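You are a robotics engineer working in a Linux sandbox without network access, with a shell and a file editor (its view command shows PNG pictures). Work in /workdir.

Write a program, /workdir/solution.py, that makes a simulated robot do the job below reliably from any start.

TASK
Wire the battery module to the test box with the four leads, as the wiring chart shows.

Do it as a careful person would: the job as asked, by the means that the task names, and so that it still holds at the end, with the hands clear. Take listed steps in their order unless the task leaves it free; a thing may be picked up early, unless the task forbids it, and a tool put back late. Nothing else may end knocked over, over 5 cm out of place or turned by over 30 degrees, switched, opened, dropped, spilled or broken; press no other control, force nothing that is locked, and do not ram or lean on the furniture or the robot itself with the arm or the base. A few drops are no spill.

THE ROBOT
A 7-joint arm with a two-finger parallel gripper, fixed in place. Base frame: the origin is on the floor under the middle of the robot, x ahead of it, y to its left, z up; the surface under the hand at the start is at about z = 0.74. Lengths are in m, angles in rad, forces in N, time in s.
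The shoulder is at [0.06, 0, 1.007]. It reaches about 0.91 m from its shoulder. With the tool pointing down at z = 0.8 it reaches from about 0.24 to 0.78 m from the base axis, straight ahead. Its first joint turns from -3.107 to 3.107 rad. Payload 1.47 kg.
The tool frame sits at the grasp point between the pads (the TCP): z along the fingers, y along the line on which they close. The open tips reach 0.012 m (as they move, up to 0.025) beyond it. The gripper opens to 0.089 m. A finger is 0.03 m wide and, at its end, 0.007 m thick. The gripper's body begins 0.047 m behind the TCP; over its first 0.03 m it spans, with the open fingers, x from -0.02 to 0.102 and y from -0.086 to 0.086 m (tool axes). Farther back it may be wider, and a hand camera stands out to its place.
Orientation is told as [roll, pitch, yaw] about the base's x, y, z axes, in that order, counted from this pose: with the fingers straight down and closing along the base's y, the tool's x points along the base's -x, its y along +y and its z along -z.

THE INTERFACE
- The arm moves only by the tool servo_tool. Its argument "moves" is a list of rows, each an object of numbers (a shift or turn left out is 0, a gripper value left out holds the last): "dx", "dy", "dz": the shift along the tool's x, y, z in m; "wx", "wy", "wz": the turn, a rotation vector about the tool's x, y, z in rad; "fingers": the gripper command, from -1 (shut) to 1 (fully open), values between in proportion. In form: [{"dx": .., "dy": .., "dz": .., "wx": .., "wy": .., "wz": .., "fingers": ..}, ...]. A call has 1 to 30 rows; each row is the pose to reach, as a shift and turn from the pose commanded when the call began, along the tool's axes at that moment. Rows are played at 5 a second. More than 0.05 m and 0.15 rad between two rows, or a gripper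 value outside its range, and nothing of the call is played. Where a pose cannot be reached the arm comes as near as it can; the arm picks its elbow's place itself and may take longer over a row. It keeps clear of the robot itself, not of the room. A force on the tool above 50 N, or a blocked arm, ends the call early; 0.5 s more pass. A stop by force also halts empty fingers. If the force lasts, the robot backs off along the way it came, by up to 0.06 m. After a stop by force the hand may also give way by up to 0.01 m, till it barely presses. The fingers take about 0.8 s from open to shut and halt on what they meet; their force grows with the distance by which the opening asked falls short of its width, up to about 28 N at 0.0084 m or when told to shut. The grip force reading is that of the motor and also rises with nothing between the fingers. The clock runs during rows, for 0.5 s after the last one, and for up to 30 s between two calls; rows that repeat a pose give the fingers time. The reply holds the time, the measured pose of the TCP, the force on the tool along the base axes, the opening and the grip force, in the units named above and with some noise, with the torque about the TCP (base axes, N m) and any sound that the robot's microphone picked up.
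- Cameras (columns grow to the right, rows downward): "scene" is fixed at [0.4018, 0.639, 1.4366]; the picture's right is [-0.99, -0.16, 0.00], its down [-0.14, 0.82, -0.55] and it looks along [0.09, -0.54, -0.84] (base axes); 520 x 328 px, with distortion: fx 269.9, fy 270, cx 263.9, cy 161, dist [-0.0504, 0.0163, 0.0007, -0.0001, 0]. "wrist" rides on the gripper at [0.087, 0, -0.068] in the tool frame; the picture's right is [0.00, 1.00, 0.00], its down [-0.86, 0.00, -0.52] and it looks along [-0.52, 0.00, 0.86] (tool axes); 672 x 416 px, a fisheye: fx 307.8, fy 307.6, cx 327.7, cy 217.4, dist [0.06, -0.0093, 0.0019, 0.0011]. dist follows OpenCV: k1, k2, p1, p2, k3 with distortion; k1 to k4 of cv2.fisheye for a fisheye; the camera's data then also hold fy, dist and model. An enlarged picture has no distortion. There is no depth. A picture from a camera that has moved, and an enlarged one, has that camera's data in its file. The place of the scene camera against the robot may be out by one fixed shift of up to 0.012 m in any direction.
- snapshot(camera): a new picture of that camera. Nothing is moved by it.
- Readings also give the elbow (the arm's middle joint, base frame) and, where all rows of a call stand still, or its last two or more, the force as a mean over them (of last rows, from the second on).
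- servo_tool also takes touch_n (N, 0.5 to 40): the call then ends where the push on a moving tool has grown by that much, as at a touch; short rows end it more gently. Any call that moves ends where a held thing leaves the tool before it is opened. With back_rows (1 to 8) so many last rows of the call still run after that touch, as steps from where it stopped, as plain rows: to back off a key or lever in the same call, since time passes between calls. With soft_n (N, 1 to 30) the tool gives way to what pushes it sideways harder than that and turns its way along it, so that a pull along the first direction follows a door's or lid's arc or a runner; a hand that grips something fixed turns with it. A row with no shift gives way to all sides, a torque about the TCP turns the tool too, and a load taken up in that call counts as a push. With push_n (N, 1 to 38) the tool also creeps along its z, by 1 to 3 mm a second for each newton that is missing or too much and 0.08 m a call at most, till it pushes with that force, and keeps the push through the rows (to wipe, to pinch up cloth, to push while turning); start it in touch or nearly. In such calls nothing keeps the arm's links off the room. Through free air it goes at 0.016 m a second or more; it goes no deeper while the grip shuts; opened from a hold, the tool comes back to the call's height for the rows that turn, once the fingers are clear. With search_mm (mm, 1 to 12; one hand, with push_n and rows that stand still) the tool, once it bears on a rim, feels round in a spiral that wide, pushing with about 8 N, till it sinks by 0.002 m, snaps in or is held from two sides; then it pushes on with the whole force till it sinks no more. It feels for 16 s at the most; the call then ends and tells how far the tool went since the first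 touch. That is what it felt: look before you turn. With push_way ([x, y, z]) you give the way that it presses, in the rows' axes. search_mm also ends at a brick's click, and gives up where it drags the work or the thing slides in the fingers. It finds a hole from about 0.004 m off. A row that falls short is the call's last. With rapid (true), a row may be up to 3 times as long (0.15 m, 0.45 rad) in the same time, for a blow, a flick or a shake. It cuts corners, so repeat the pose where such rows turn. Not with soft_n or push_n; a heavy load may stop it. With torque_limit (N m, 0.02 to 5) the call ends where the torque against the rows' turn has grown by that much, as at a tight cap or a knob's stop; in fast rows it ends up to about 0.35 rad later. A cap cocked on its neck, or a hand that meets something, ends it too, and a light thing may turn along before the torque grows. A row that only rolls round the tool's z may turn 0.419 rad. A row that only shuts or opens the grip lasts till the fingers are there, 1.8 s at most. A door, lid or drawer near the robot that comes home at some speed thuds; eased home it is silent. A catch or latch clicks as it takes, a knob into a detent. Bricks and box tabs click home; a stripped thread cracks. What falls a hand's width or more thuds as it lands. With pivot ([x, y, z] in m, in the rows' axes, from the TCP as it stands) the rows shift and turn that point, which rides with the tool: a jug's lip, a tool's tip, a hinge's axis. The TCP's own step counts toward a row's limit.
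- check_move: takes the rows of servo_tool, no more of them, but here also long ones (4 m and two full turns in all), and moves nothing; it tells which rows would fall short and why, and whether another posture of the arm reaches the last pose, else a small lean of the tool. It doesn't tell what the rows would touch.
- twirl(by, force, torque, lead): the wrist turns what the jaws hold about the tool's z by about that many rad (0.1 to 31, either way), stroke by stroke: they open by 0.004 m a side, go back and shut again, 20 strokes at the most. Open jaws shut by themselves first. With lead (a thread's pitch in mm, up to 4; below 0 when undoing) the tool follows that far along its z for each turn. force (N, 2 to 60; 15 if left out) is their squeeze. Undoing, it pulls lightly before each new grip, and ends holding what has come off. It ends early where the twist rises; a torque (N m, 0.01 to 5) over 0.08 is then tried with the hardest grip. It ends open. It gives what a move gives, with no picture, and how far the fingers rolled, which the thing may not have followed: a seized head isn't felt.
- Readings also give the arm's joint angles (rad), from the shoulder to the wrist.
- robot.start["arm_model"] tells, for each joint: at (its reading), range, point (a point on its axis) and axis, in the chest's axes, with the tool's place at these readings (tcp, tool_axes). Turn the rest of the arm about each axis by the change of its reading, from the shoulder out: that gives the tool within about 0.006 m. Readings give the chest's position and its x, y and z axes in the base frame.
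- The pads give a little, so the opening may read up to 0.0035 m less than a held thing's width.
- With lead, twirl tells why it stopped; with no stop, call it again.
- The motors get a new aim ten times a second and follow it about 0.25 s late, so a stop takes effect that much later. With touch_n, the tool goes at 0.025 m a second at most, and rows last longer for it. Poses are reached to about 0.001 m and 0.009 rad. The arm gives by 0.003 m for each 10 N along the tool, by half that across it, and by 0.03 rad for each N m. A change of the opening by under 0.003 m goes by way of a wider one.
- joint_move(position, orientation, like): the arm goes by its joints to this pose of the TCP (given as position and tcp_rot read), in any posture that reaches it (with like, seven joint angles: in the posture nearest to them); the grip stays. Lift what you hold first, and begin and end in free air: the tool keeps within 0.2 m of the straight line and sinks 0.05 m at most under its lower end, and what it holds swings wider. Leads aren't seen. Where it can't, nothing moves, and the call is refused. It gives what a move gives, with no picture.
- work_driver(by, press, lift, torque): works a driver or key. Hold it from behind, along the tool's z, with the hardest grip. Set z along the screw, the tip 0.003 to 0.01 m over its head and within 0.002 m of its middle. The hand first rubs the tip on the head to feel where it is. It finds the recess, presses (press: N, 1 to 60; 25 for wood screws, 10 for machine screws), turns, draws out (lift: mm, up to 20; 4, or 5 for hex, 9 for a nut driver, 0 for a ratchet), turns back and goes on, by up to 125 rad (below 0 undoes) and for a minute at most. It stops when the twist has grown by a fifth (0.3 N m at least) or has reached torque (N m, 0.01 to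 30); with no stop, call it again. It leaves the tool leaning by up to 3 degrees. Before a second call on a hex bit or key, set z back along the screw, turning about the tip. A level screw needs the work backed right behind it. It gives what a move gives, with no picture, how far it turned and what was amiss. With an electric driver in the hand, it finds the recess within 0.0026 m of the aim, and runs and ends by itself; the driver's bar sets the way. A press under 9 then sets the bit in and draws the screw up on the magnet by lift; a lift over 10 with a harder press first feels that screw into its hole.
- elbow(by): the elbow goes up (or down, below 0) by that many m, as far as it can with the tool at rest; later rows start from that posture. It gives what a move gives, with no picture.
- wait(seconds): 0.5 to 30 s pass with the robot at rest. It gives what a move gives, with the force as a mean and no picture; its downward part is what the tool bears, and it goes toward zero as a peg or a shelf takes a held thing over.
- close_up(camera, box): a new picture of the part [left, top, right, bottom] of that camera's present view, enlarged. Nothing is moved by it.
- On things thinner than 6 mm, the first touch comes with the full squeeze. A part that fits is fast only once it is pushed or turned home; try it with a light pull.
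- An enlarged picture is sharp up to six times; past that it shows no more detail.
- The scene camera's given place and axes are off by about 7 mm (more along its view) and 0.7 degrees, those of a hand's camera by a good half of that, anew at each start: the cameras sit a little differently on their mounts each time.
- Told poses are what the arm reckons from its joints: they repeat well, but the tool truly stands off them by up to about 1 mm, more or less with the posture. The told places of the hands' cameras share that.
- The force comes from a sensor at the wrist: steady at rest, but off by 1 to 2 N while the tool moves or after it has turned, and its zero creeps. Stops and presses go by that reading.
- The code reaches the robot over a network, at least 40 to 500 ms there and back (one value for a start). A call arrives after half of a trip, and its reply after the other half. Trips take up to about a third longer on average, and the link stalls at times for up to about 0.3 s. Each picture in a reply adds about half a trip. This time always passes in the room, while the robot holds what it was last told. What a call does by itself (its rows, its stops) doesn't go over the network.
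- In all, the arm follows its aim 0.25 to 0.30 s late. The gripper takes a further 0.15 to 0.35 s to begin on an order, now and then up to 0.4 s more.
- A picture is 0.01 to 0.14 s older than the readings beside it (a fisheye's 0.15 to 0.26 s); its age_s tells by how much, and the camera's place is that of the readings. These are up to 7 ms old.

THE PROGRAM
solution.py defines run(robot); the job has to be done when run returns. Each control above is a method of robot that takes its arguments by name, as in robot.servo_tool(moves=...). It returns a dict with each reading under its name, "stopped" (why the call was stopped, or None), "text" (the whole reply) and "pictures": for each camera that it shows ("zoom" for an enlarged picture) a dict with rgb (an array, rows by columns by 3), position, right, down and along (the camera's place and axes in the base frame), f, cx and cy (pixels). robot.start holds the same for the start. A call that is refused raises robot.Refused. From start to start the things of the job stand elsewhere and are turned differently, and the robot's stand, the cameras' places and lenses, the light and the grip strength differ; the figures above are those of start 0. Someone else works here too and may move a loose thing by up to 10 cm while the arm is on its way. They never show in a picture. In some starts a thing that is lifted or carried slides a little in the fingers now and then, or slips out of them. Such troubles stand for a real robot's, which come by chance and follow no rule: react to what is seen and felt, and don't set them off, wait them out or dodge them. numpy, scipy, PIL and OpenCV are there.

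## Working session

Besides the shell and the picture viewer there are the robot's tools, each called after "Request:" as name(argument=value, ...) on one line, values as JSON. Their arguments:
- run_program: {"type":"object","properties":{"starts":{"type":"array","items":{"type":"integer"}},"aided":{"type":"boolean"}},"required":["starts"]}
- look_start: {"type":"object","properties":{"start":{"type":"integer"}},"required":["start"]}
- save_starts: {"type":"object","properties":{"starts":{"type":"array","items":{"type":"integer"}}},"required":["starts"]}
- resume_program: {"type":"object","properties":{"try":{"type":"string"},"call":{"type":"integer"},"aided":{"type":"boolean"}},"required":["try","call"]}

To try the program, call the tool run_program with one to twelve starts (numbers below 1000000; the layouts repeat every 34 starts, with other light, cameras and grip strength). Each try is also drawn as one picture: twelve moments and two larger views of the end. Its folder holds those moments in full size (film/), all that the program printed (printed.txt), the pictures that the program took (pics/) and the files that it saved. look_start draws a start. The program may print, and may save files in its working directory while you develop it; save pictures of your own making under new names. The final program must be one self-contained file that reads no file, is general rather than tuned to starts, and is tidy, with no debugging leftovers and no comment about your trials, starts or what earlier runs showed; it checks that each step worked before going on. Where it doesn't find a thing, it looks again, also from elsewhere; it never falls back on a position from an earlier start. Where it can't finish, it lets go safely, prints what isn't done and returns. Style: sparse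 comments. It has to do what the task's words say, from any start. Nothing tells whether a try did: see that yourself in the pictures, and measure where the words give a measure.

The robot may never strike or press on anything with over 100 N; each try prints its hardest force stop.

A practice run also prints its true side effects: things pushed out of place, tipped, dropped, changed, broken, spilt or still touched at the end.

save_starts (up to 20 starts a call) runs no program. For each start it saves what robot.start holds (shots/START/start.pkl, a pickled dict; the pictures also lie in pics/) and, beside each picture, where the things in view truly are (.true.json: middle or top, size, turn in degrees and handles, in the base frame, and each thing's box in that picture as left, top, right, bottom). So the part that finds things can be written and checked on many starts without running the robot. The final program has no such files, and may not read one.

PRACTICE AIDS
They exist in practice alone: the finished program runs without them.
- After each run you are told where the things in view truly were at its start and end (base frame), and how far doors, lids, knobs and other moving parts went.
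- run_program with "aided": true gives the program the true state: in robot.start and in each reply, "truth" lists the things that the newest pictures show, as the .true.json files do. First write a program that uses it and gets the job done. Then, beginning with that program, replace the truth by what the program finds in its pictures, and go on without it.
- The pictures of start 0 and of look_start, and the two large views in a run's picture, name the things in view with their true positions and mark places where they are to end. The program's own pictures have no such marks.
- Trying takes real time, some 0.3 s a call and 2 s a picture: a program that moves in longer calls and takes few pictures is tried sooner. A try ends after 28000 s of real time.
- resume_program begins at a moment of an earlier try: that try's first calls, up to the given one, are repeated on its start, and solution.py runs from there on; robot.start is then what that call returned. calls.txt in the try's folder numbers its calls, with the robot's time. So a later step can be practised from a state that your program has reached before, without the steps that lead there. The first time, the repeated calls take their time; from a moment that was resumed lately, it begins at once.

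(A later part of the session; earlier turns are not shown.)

Request:
run_program(starts=[350,351,352,353,354,355,356,357,358,359,360,361])

```text
start 350: the program ran to its end; ended at 637 s after 234 calls; force stops 0; side effects: none; picture: runs/028_start350/film.png
truly, at the start (base frame, m): red test lead middle [0.517, 0.473, 0.744]; red test plug middle [0.669, 0.492, 0.746], turned -91.0 degrees; red test plug middle [0.668, 0.447, 0.747], turned -89.0 degrees; black test lead middle [0.612, 0.405, 0.742]; black test plug middle [0.748, 0.333, 0.746], turned -126.0 degrees; black test plug middle [0.722, 0.297, 0.746], turned -126.0 degrees; yellow test lead middle [0.494, -0.249, 0.742]; yellow test plug middle [0.64, -0.296, 0.746], turned -116.0 degrees; yellow test plug middle [0.62, -0.336, 0.746], turned -116.0 degrees; blue test lead middle [0.441, -0.496, 0.742]; blue test plug middle [0.562, -0.4, 0.746], turned -60.0 degrees; blue test plug middle [0.584, -0.438, 0.746], turned -60.0 degrees; test box middle [0.662, -0.14, 0.798], turned -97.0 degrees; battery module middle [0.654, 0.122, 0.784], turned -92.0 degrees
truly, at the end (base frame, m): red test lead middle [0.461, 0.047, 0.755]; red test plug middle [0.593, -0.059, 0.785], turned -97.0 degrees; red test plug middle [0.577, 0.149, 0.785], turned -92.0 degrees; black test lead middle [0.447, -0.02, 0.757]; black test plug middle [0.588, -0.107, 0.785], turned -97.0 degrees; black test plug middle [0.573, 0.053, 0.785], turned -92.0 degrees; yellow test lead middle [0.499, 0.03, 0.775]; yellow test plug middle [0.578, 0.197, 0.785], turned -92.0 degrees; yellow test plug middle [0.582, -0.154, 0.785], turned -98.0 degrees; blue test lead middle [0.47, -0.047, 0.763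]; blue test plug middle [0.576, -0.202, 0.785], turned -97.0 degrees; blue test plug middle [0.575, 0.101, 0.785], turned -92.0 degrees; test box middle [0.662, -0.14, 0.798], turned -97.0 degrees; battery module middle [0.654, 0.122, 0.784], turned -92.0 degrees
All four leads are plugged in as the chart shows.

start 351: the program ran to its end; ended at 647 s after 241 calls; force stops 0; side effects: none; picture: runs/028_start351/film.png
truly, at the start (base frame, m): red test lead middle [0.365, 0.401, 0.741]; red test plug middle [0.517, 0.416, 0.746], turned -93.0 degrees; red test plug middle [0.515, 0.372, 0.746], turned -93.0 degrees; black test lead middle [0.525, 0.325, 0.742]; black test plug middle [0.68, 0.303, 0.746], turned -124.0 degrees; black test plug middle [0.655, 0.267, 0.746], turned -124.0 degrees; yellow test lead middle [0.446, -0.358, 0.742]; yellow test plug middle [0.599, -0.342, 0.746], turned -92.0 degrees; yellow test plug middle [0.597, -0.386, 0.746], turned -92.0 degrees; blue test lead middle [0.557, -0.426, 0.742]; blue test plug middle [0.706, -0.385, 0.746], turned -111.0 degrees; blue test plug middle [0.69, -0.426, 0.746], turned -111.0 degrees; test box middle [0.565, -0.165, 0.798], turned -107.0 degrees
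truly, at the end (base frame, m): red test lead middle [0.403, 0.035, 0.761]; red test plug middle [0.545, 0.118, 0.785], turned -90.0 degrees; red test plug middle [0.511, -0.073, 0.785], turned 66.0 degrees; black test lead middle [0.407, 0.018, 0.761]; black test plug middle [0.497, -0.119, 0.785], turned -108.0 degrees; black test plug middle [0.544, 0.023, 0.785], turned -91.0 degrees; yellow test lead middle [0.431, 0.016, 0.771]; yellow test plug middle [0.546, 0.167, 0.785], turned -91.0 degrees; yellow test plug middle [0.483, -0.165, 0.785], turned -108.0 degrees; blue test lead middle [0.402, -0.048, 0.761]; blue test plug middle [0.469, -0.211, 0.785], turned -108.0 degrees; blue test plug middle [0.545, 0.071, 0.785], turned -91.0 degrees; test box middle [0.565, -0.165, 0.798], turned -107.0 degrees; battery module middle [0.623, 0.094, 0.784], turned -91.0 degrees
All four leads are plugged in as the chart shows.

start 352: the program ran to its end; ended at 844 s after 266 calls; force stops 0; side effects: none; picture: runs/028_start352/film.png
truly, at the start (base frame, m): red test lead middle [0.457, 0.413, 0.742]; red test plug middle [0.593, 0.483, 0.746], turned -71.0 degrees; red test plug middle [0.607, 0.441, 0.746], turned -71.0 degrees; black test lead middle [0.613, 0.449, 0.743]; yellow test lead middle [0.509, -0.269, 0.742]; yellow test plug middle [0.662, -0.261, 0.746], turned -95.0 degrees; yellow test plug middle [0.658, -0.304, 0.746], turned -95.0 degrees; blue test lead middle [0.69, -0.296, 0.742]; blue test plug middle [0.795, -0.22, 0.746], turned -124.0 degrees; blue test plug middle [0.77, -0.256, 0.746], turned -125.0 degrees; battery module middle [0.672, 0.224, 0.784], turned -88.0 degrees; test box middle [0.661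, -0.063, 0.798], turned -100.0 degrees
truly, at the end (base frame, m): red test lead middle [0.491, 0.147, 0.761]; red test plug middle [0.593, 0.245, 0.785], turned -88.0 degrees; red test plug middle [0.597, 0.022, 0.785], turned -101.0 degrees; black test lead middle [0.518, 0.025, 0.775]; black test plug middle [0.596, 0.149, 0.785], turned -88.0 degrees; black test plug middle [0.588, -0.026, 0.785], turned -100.0 degrees; yellow test lead middle [0.501, 0.108, 0.777]; yellow test plug middle [0.591, 0.293, 0.785], turned -87.0 degrees; yellow test plug middle [0.58, -0.073, 0.785], turned -100.0 degrees; blue test lead middle [0.517, 0.056, 0.781]; blue test plug middle [0.595, 0.197, 0.785], turned 92.0 degrees; blue test plug middle [0.571, -0.12, 0.785], turned -101.0 degrees; test box middle [0.661, -0.063, 0.798], turned -100.0 degrees; battery module middle [0.672, 0.224, 0.784], turned -88.0 degrees
All four leads are plugged in as the chart shows.

start 353: the program ran to its end; ended at 805 s after 264 calls; force stops 0; side effects: none; picture: runs/028_start353/film.png
truly, at the start (base frame, m): red test lead middle [0.529, 0.454, 0.742]; red test plug middle [0.682, 0.446, 0.746], turned -101.0 degrees; red test plug middle [0.673, 0.403, 0.746], turned -101.0 degrees; black test lead middle [0.554, 0.313, 0.742]; black test plug middle [0.706, 0.331, 0.746], turned -92.0 degrees; black test plug middle [0.705, 0.287, 0.746], turned -92.0 degrees; yellow test lead middle [0.701, -0.3, 0.742]; yellow test plug middle [0.857, -0.299, 0.746], turned -113.0 degrees; yellow test plug middle [0.84, -0.339, 0.746], turned -113.0 degrees; blue test lead middle [0.523, -0.435, 0.742]; blue test plug middle [0.674, -0.41, 0.746], turned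 -89.0 degrees; blue test plug middle [0.675, -0.454, 0.746], turned -89.0 degrees
truly, at the end (base frame, m): red test lead middle [0.54, 0.062, 0.758]; red test plug middle [0.643, -0.042, 0.785], turned -99.0 degrees; red test plug middle [0.687, 0.144, 0.785], turned -75.0 degrees; black test lead middle [0.582, -0.059, 0.764]; black test plug middle [0.712, 0.051, 0.785], turned -75.0 degrees; black test plug middle [0.636, -0.089, 0.785], turned -99.0 degrees; yellow test lead middle [0.567, 0.029, 0.778]; yellow test plug middle [0.675, 0.191, 0.785], turned -75.0 degrees; yellow test plug middle [0.629, -0.137, 0.785], turned -99.0 degrees; blue test lead middle [0.561, -0.026, 0.77]; blue test plug middle [0.699, 0.098, 0.785], turned -75.0 degrees; blue test plug middle [0.622, -0.184, 0.785], turned -99.0 degrees; test box middle [0.71, -0.125, 0.798], turned -99.0 degrees; battery module middle [0.769, 0.141, 0.784], turned -75.0 degrees
All four leads are plugged in as the chart shows.

start 354: the program ran to its end; ended at 1007 s after 297 calls; force stops 0; side effects: none; picture: runs/028_start354/film.png
truly, at the start (base frame, m): red test lead middle [0.609, 0.561, 0.742]; red test plug middle [0.745, 0.492, 0.746], turned -125.0 degrees; red test plug middle [0.72, 0.456, 0.746], turned -125.0 degrees; black test lead middle [0.482, 0.409, 0.742]; black test plug middle [0.634, 0.428, 0.746], turned -91.0 degrees; black test plug middle [0.633, 0.384, 0.746], turned -91.0 degrees; yellow test lead middle [0.464, -0.333, 0.742]; yellow test plug middle [0.6, -0.264, 0.746], turned -71.0 degrees; yellow test plug middle [0.615, -0.305, 0.746], turned -71.0 degrees; blue test lead middle [0.656, -0.371, 0.742]; blue test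 plug middle [0.808, -0.392, 0.746], turned -89.0 degrees; battery module middle [0.629, 0.208, 0.784], turned -82.0 degrees
truly, at the end (base frame, m): red test lead middle [0.524, 0.161, 0.755]; red test plug middle [0.626, 0.01, 0.785], turned 83.0 degrees; red test plug middle [0.549, 0.221, 0.785], turned -82.0 degrees; black test lead middle [0.476, 0.017, 0.757]; black test plug middle [0.561, 0.126, 0.785], turned -82.0 degrees; black test plug middle [0.62, -0.038, 0.785], turned -97.0 degrees; yellow test lead middle [0.501, 0.094, 0.778]; yellow test plug middle [0.614, -0.086, 0.785], turned -97.0 degrees; yellow test plug middle [0.542, 0.269, 0.785], turned -82.0 degrees; blue test lead middle [0.479, 0.013, 0.769]; blue test plug middle [0.555, 0.174, 0.785], turned 98.0 degrees; blue test plug middle [0.608, -0.133, 0.785], turned -97.0 degrees; test box middle [0.695, -0.072, 0.798], turned -97.0 degrees; battery module middle [0.629, 0.208, 0.784], turned -82.0 degrees
All four leads are plugged in as the chart shows.

start 355: the program ran to its end; ended at 805 s after 264 calls; force stops 0; side effects: none; picture: runs/028_start355/film.png
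truly, at the start (base frame, m): red test lead middle [0.531, 0.556, 0.742]; red test plug middle [0.666, 0.485, 0.746], turned -126.0 degrees; red test plug middle [0.64, 0.45, 0.746], turned -126.0 degrees; black test lead middle [0.393, 0.373, 0.742]; black test plug middle [0.539, 0.327, 0.746], turned -116.0 degrees; black test plug middle [0.52, 0.287, 0.746], turned -116.0 degrees; yellow test lead middle [0.646, -0.347, 0.742]; yellow test plug middle [0.749, -0.249, 0.746], turned -56.0 degrees; yellow test plug middle [0.774, -0.286, 0.746], turned -56.0 degrees; blue test lead middle [0.445, -0.371, 0.742]; blue test plug middle [0.591, -0.418, 0.746], turned -116.0 degrees; blue test plug middle [0.572, -0.458, 0.746], turned -116.0 degrees; battery module middle [0.536, 0.123, 0.784], turned -82.0 degrees; test box middle [0.586, -0.157, 0.798], turned -117.0 degrees
truly, at the end (base frame, m): red test lead middle [0.39, 0.014, 0.761]; red test plug middle [0.553, -0.057, 0.785], turned -118.0 degrees; red test plug middle [0.455, 0.136, 0.785], turned -82.0 degrees; black test lead middle [0.375, -0.047, 0.759]; black test plug middle [0.468, 0.041, 0.785], turned -82.0 degrees; black test plug middle [0.531, -0.099, 0.785], turned 56.0 degrees; yellow test lead middle [0.439, -0.007, 0.782]; yellow test plug middle [0.508, -0.141, 0.785], turned -118.0 degrees; yellow test plug middle [0.449, 0.184, 0.785], turned -82.0 degrees; blue test lead middle [0.353, -0.054, 0.758]; blue test plug middle [0.485, -0.184, 0.785], turned -118.0 degrees; blue test plug middle [0.462, 0.088, 0.785], turned -82.0 degrees; test box middle [0.588, -0.157, 0.798], turned -118.0 degrees; battery module middle [0.536, 0.123, 0.784], turned -82.0 degrees
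All four leads are plugged in as the chart shows.

start 356: the program ran to its end; ended at 765 s after 286 calls; force stops 0; side effects: none; picture: runs/028_start356/film.png
truly, at the start (base frame, m): red test lead middle [0.56, 0.388, 0.742]; red test plug middle [0.712, 0.4, 0.746], turned -93.0 degrees; red test plug middle [0.71, 0.356, 0.746], turned -93.0 degrees; black test lead middle [0.457, 0.343, 0.742]; black test plug middle [0.607, 0.317, 0.746], turned -107.0 degrees; black test plug middle [0.594, 0.275, 0.746], turned -109.0 degrees; yellow test lead middle [0.531, -0.451, 0.744]; yellow test plug middle [0.654, -0.361, 0.746], turned -61.0 degrees; yellow test plug middle [0.676, -0.398, 0.746], turned -67.0 degrees; blue test lead middle [0.516, -0.417, 0.743]; blue test plug middle [0.665, -0.449, 0.747], turned -112.0 degrees; blue test plug middle [0.651, -0.491, 0.746], turned -107.0 degrees; battery module middle [0.53, 0.082, 0.784], turned -75.0 degrees; test box middle [0.613, -0.2, 0.798], turned -111.0 degrees
truly, at the end (base frame, m): red test lead middle [0.4, -0.032, 0.747]; red test plug middle [0.566, -0.105, 0.785], turned -111.0 degrees; red test plug middle [0.448, 0.085, 0.785], turned -74.0 degrees; black test lead middle [0.407, -0.068, 0.749]; black test plug middle [0.549, -0.149, 0.785], turned -111.0 degrees; black test plug middle [0.473, -0.008, 0.785], turned -74.0 degrees; yellow test lead middle [0.4, -0.04, 0.763]; yellow test plug middle [0.435, 0.131, 0.785], turned -75.0 degrees; yellow test plug middle [0.532, -0.194, 0.785], turned -111.0 degrees; blue test lead middle [0.387, -0.141, 0.75]; blue test plug middle [0.515, -0.239, 0.785], turned -111.0 degrees; blue test plug middle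 [0.461, 0.038, 0.785], turned -75.0 degrees; test box middle [0.613, -0.2, 0.798], turned -111.0 degrees; battery module middle [0.53, 0.082, 0.784], turned -75.0 degrees
All four leads are plugged in as the chart shows.

start 357: the program ran to its end; ended at 859 s after 328 calls; force stops 0; side effects: none; picture: runs/028_start357/film.png
truly, at the start (base frame, m): red test lead middle [0.5, 0.435, 0.744]; red test plug middle [0.641, 0.491, 0.746], turned -85.0 degrees; red test plug middle [0.655, 0.441, 0.747], turned -81.0 degrees; black test lead middle [0.566, 0.425, 0.744]; black test plug middle [0.71, 0.375, 0.746], turned -118.0 degrees; black test plug middle [0.69, 0.334, 0.746], turned -117.0 degrees; yellow test lead middle [0.567, -0.275, 0.742]; yellow test plug middle [0.72, -0.26, 0.746], turned -92.0 degrees; yellow test plug middle [0.718, -0.304, 0.746], turned -92.0 degrees; blue test lead middle [0.579, -0.421, 0.742]; blue test plug middle [0.711, -0.343, 0.746], turned -68.0 degrees; blue test plug middle [0.728, -0.384, 0.746], turned -68.0 degrees; battery module middle [0.534, 0.208, 0.784], turned -77.0 degrees
truly, at the end (base frame, m): red test lead middle [0.376, 0.094, 0.754]; red test plug middle [0.453, 0.213, 0.785], turned -76.0 degrees; red test plug middle [0.54, 0.018, 0.785], turned -109.0 degrees; black test lead middle [0.385, 0.069, 0.76]; black test plug middle [0.474, 0.12, 0.785], turned -77.0 degrees; black test plug middle [0.524, -0.027, 0.785], turned 66.0 degrees; yellow test lead middle [0.378, 0.065, 0.767]; yellow test plug middle [0.442, 0.26, 0.785], turned 103.0 degrees; yellow test plug middle [0.508, -0.072, 0.785], turned -109.0 degrees; blue test lead middle [0.369, 0.031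, 0.764]; blue test plug middle [0.492, -0.117, 0.785], turned -110.0 degrees; blue test plug middle [0.464, 0.167, 0.785], turned -77.0 degrees; test box middle [0.589, -0.075, 0.798], turned -109.0 degrees; battery module middle [0.534, 0.208, 0.784], turned -77.0 degrees
All four leads are plugged in as the chart shows.

start 358: the program ran to its end; ended at 881 s after 277 calls; force stops 0; side effects: none; picture: runs/028_start358/film.png
truly, at the start (base frame, m): red test lead middle [0.491, 0.378, 0.742]; red test plug middle [0.643, 0.369, 0.746], turned -102.0 degrees; red test plug middle [0.634, 0.326, 0.746], turned -102.0 degrees; black test lead middle [0.57, 0.175, 0.742]; black test plug middle [0.712, 0.231, 0.746], turned -77.0 degrees; black test plug middle [0.722, 0.188, 0.746], turned -77.0 degrees; yellow test lead middle [0.583, -0.447, 0.742]; yellow test plug middle [0.731, -0.407, 0.746], turned -83.0 degrees; yellow test plug middle [0.736, -0.451, 0.746], turned -83.0 degrees; blue test lead middle [0.511, -0.538, 0.742]; blue test plug middle [0.665, -0.545, 0.746], turned -101.0 degrees
truly, at the end (base frame, m): red test lead middle [0.484, -0.072, 0.756]; red test plug middle [0.587, 0.05, 0.785], turned -81.0 degrees; red test plug middle [0.592, -0.136, 0.785], turned -95.0 degrees; black test lead middle [0.471, -0.131, 0.759]; black test plug middle [0.6, -0.045, 0.785], turned -81.0 degrees; black test plug middle [0.589, -0.184, 0.785], turned -95.0 degrees; yellow test lead middle [0.462, -0.07, 0.759]; yellow test plug middle [0.585, -0.232, 0.785], turned -95.0 degrees; yellow test plug middle [0.58, 0.097, 0.785], turned 99.0 degrees; blue test lead middle [0.484, -0.133, 0.765]; blue test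 plug middle [0.594, 0.003, 0.785], turned -82.0 degrees; blue test plug middle [0.582, -0.279, 0.785], turned -95.0 degrees; test box middle [0.665, -0.214, 0.798], turned -94.0 degrees; battery module middle [0.667, 0.038, 0.784], turned -82.0 degrees
All four leads are plugged in as the chart shows.

start 359: the program ran to its end; ended at 701 s after 236 calls; force stops 0; side effects: none; picture: runs/028_start359/film.png
truly, at the start (base frame, m): red test lead middle [0.432, 0.55, 0.742]; red test plug middle [0.583, 0.525, 0.746], turned -108.0 degrees; red test plug middle [0.569, 0.483, 0.746], turned -108.0 degrees; black test lead middle [0.455, 0.38, 0.742]; black test plug middle [0.607, 0.397, 0.746], turned -92.0 degrees; black test plug middle [0.606, 0.353, 0.746], turned -92.0 degrees; yellow test lead middle [0.508, -0.343, 0.742]; yellow test plug middle [0.63, -0.25, 0.746], turned -61.0 degrees; yellow test plug middle [0.651, -0.288, 0.746], turned -61.0 degrees; blue test lead middle [0.621, -0.357, 0.742]; blue test plug middle [0.737, -0.257, 0.746], turned -57.0 degrees; blue test plug middle [0.761, -0.294, 0.746], turned -57.0 degrees; battery module middle [0.536, 0.201, 0.784], turned -66.0 degrees
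truly, at the end (base frame, m): red test lead middle [0.351, 0.072, 0.742]; red test plug middle [0.454, 0.192, 0.785], turned -66.0 degrees; red test plug middle [0.479, -0.004, 0.785], turned 97.0 degrees; black test lead middle [0.362, 0.008, 0.749]; black test plug middle [0.493, 0.104, 0.785], turned -67.0 degrees; black test plug middle [0.485, -0.051, 0.785], turned 97.0 degrees; yellow test lead middle [0.351, 0.04, 0.762]; yellow test plug middle [0.491, -0.099, 0.785], turned -83.0 degrees; yellow test plug middle [0.435, 0.236, 0.785], turned -66.0 degrees; blue test lead middle [0.376, -0.019, 0.762]; blue test plug middle [0.497, -0.147, 0.785], turned -83.0 degrees; blue test plug middle [0.474, 0.147, 0.785], turned -66.0 degrees; battery module middle [0.536, 0.201, 0.784], turned -66.0 degrees; test box middle [0.566, -0.066, 0.798], turned -83.0 degrees
All four leads are plugged in as the chart shows.

start 360: the program ran to its end; ended at 1118 s after 361 calls; force stops 0; side effects: none; picture: runs/028_start360/film.png
truly, at the start (base frame, m): red test lead middle [0.443, 0.273, 0.742]; red test plug middle [0.585, 0.331, 0.746], turned -76.0 degrees; red test plug middle [0.596, 0.289, 0.746], turned -76.0 degrees; black test lead middle [0.613, 0.163, 0.795]; black test plug middle [0.716, 0.248, 0.746], turned -66.0 degrees; black test plug middle [0.734, 0.208, 0.746], turned -66.0 degrees; yellow test lead middle [0.603, -0.434, 0.742]; blue test lead middle [0.523, -0.583, 0.742]; blue test plug middle [0.668, -0.533, 0.746], turned -79.0 degrees; blue test plug middle [0.676, -0.576, 0.746], turned -79.0 degrees; battery module middle [0.592, 0.041, 0.784], turned -82.0 degrees
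truly, at the end (base frame, m): red test lead middle [0.413, -0.062, 0.755]; red test plug middle [0.564, -0.14, 0.785], turned -104.0 degrees; red test plug middle [0.511, 0.053, 0.785], turned -81.0 degrees; black test lead middle [0.419, -0.122, 0.753]; black test plug middle [0.525, -0.042, 0.785], turned -81.0 degrees; black test plug middle [0.552, -0.187, 0.785], turned 77.0 degrees; yellow test lead middle [0.405, -0.066, 0.758]; yellow test plug middle [0.541, -0.233, 0.785], turned -104.0 degrees; yellow test plug middle [0.504, 0.1, 0.785], turned -101.0 degrees; blue test lead middle [0.396, -0.124, 0.751]; blue test plug middle [0.53, -0.28, 0.785], turned -104.0 degrees; blue test plug middle [0.518, 0.005, 0.785], turned -83.0 degrees; battery module middle [0.592, 0.041, 0.784], turned -82.0 degrees; test box middle [0.623, -0.228, 0.798], turned -104.0 degrees
All four leads are plugged in as the chart shows.

start 361: the program ran to its end; ended at 971 s after 288 calls; force stops 0; side effects: none; picture: runs/028_start361/film.png
truly, at the start (base frame, m): red test lead middle [0.473, 0.406, 0.741]; red test plug middle [0.623, 0.436, 0.746], turned -87.0 degrees; red test plug middle [0.626, 0.392, 0.746], turned -87.0 degrees; black test lead middle [0.64, 0.369, 0.742]; black test plug middle [0.795, 0.378, 0.746], turned -120.0 degrees; blue test lead middle [0.637, -0.3, 0.742]; blue test plug middle [0.79, -0.31, 0.746], turned -102.0 degrees; blue test plug middle [0.781, -0.353, 0.746], turned -102.0 degrees
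truly, at the end (base frame, m): red test lead middle [0.58, 0.03, 0.758]; red test plug middle [0.632, 0.127, 0.785], turned -60.0 degrees; red test plug middle [0.603, -0.068, 0.785], turned 87.0 degrees; black test lead middle [0.573, -0.123, 0.759]; black test plug middle [0.601, -0.116, 0.785], turned -93.0 degrees; black test plug middle [0.679, 0.044, 0.785], turned -60.0 degrees; yellow test lead middle [0.534, -0.013, 0.765]; yellow test plug middle [0.608, 0.168, 0.785], turned -60.0 degrees; yellow test plug middle [0.599, -0.164, 0.785], turned 88.0 degrees; blue test lead middle [0.519, -0.07, 0.771]; blue test plug middle [0.655, 0.085, 0.785], turned -60.0 degrees; blue test plug middle [0.597, -0.212, 0.785], turned -93.0 degrees; battery module middle [0.711, 0.145, 0.784], turned -60.0 degrees; test box middle [0.678, -0.143, 0.798], turned -92.0 degrees
All four leads are plugged in as the chart shows.
```

```bash
cd /workdir && ls runs | tail -14 && cat > /tmp/chk.py <<'EOF'
import numpy as np
D={
350:dict(m=[(0.578,0.197),(0.577,0.149),(0.575,0.101),(0.573,0.053)],b=[(0.593,-0.059),(0.588,-0.107),(0.582,-0.154),(0.576,-0.202)],M=(0.654,0.122,-92),B=(0.662,-0.14,-97)),
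351:dict(m=[(0.546,0.167),(0.545,0.118),(0.545,0.071),(0.544,0.023)],b=[(0.511,-0.073),(0.497,-0.119),(0.483,-0.165),(0.469,-0.211)],M=(0.623,0.094,-91),B=(0.565,-0.165,-107)),
352:dict(m=[(0.591,0.293),(0.593,0.245),(0.595,0.197),(0.596,0.149)],b=[(0.597,0.022),(0.588,-0.026),(0.58,-0.073),(0.571,-0.12)],M=(0.672,0.224,-88),B=(0.661,-0.063,-100)),
353:dict(m=[(0.675,0.191),(0.687,0.144),(0.699,0.098),(0.712,0.051)],b=[(0.643,-0.042),(0.636,-0.089),(0.629,-0.137),(0.622,-0.184)],M=(0.769,0.141,-75),B=(0.71,-0.125,-99)),
354:dict(m=[(0.542,0.269),(0.549,0.221),(0.555,0.174),(0.561,0.126)],b=[(0.626,0.01),(0.62,-0.038),(0.614,-0.086),(0.608,-0.133)],M=(0.629,0.208,-82),B=(0.695,-0.072,-97)),
355:dict(m=[(0.449,0.184),(0.455,0.136),(0.462,0.088),(0.468,0.041)],b=[(0.553,-0.057),(0.531,-0.099),(0.508,-0.141),(0.485,-0.184)],M=(0.536,0.123,-82),B=(0.588,-0.157,-118)),
356:dict(m=[(0.435,0.131),(0.448,0.085),(0.461,0.038),(0.473,-0.008)],b=[(0.566,-0.105),(0.549,-0.149),(0.532,-0.194),(0.515,-0.239)],M=(0.53,0.082,-75),B=(0.613,-0.2,-111)),
357:dict(m=[(0.442,0.26),(0.453,0.213),(0.464,0.167),(0.474,0.12)],b=[(0.54,0.018),(0.524,-0.027),(0.508,-0.072),(0.492,-0.117)],M=(0.534,0.208,-77),B=(0.589,-0.075,-109)),
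358:dict(m=[(0.58,0.097),(0.587,0.05),(0.594,0.003),(0.6,-0.045)],b=[(0.592,-0.136),(0.589,-0.184),(0.585,-0.232),(0.582,-0.279)],M=(0.667,0.038,-82),B=(0.665,-0.214,-94)),
359:dict(m=[(0.435,0.236),(0.454,0.192),(0.474,0.147),(0.493,0.104)],b=[(0.479,-0.004),(0.485,-0.051),(0.491,-0.099),(0.497,-0.147)],M=(0.536,0.201,-66),B=(0.566,-0.066,-83)),
360:dict(m=[(0.504,0.1),(0.511,0.053),(0.518,0.005),(0.525,-0.042)],b=[(0.564,-0.14),(0.552,-0.187),(0.541,-0.233),(0.53,-0.28)],M=(0.592,0.041,-82),B=(0.623,-0.228,-104)),
361:dict(m=[(0.608,0.168),(0.632,0.127),(0.655,0.085),(0.679,0.044)],b=[(0.603,-0.068),(0.601,-0.116),(0.599,-0.164),(0.597,-0.212)],M=(0.711,0.145,-60),B=(0.678,-0.143,-92)),
}
for s,d in D.items():
    out=[]
    for k,K in (('m','M'),('b','B')):
        c=np.array(d[K][:2]);a=np.radians(d[K][2]);u=np.array([np.cos(a),np.sin(a)]);n=np.array([-u[1],u[0]])
        P=np.array(d[k])-c
        out.append('along '+' '.join('%5.0f'%(1e3*p@u) for p in P)+' depth '+' '.join('%5.1f'%(1e3*p@n) for p in P))
    print(s,' | '.join(out))
EOF
python3 /tmp/chk.py; for s in 350 351 352 353 354 355 356 357 358 359 360 361; do echo $s $(grep -ci "thud" runs/028_start$s/calls.txt) ; done; head -c 600 runs/028_start360/calls.txt
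```

```text
026_start306
027_start306
028_start350
028_start351
028_start352
028_start353
028_start354
028_start355
028_start356
028_start357
028_start358
028_start359
028_start360
028_start361
350 along   -72   -24    24    72 depth -78.6 -77.9 -78.2 -78.5 | along   -72   -24    24    72 depth -78.4 -77.5 -77.7 -77.8
351 along   -72   -23    24    72 depth -78.3 -78.4 -77.6 -77.7 | along   -72   -24    24    72 depth -78.5 -78.5 -78.4 -78.4
352 along   -72   -24    24    72 depth -78.5 -78.2 -77.9 -78.6 | along   -73   -24    24    72 depth -77.8 -78.3 -78.0 -78.7
353 along   -73   -24    23    72 depth -77.9 -78.4 -78.7 -78.4 | along   -71   -24    25    72 depth -79.2 -78.7 -78.1 -77.7
354 along   -73   -24    23    72 depth -77.7 -77.4 -78.0 -78.8 | along   -73   -25    24    71 depth -78.5 -78.6 -78.7 -78.9
355 along   -73   -24    24    72 depth -77.7 -78.4 -78.2 -78.8 | along   -72   -24    23    72 depth -77.9 -77.6 -78.1 -78.3
356 along   -72   -24    25    72 depth -79.1 -78.4 -78.0 -78.4 | along   -72   -25    23    72 depth -77.9 -78.0 -77.8 -77.5
357 along   -71   -23    24    72 depth -77.9 -77.8 -77.4 -78.3 | along   -72   -24    24    71 depth -76.6 -77.1 -77.6 -78.0
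358 along   -71   -23    24    73 depth -77.9 -77.6 -77.2 -77.9 | along   -73   -25    24    71 depth -78.3 -77.9 -78.5 -78.3
359 along   -73   -25    24    71 depth -78.0 -78.6 -78.6 -78.7 | along   -72   -25    24    72 depth -78.8 -78.6 -78.5 -78.4
360 along   -71   -23    25    73 depth -78.9 -78.5 -78.3 -77.9 | along   -71   -23    25    73 depth -78.5 -78.8 -78.4 -77.7
361 along   -71   -24    24    71 depth -77.7 -77.4 -78.5 -78.2 | along   -72   -24    24    72 depth -77.6 -77.9 -78.2 -78.5
350 0
351 0
352 0
353 0
354 0
355 0
356 0
357 0
358 0
359 0
360 0
361 0
1 2.3 s joint_move
2 4.8 s servo_tool
3 4.9 s snapshot
4 7.7 s close_up
5 9.6 s joint_move
6 10.9 s servo_tool
7 10.9 s snapshot
8 13.7 s joint_move
9 14.9 s servo_tool
10 15.0 s close_up
11 17.8 s joint_move
12 19.1 s servo_tool
13 19.1 s close_up
14 22.0 s joint_move
15 23.2 s servo_tool
16 23.3 s close_up
17 29.8 s joint_move
18 31.1 s servo_tool
19 31.2 s close_up
20 33.2 s joint_move
21 34.5 s servo_tool
22 34.5 s close_up
23 36.8 s joint_move
24 38.1 s servo_tool
25 38.1 s close_up
26 42.8 s joint_move
27 44.1 s servo_tool
28 44.1 s snapshot
29 54.2 s joint_move
30 55.4 s servo_tool
31 5
```

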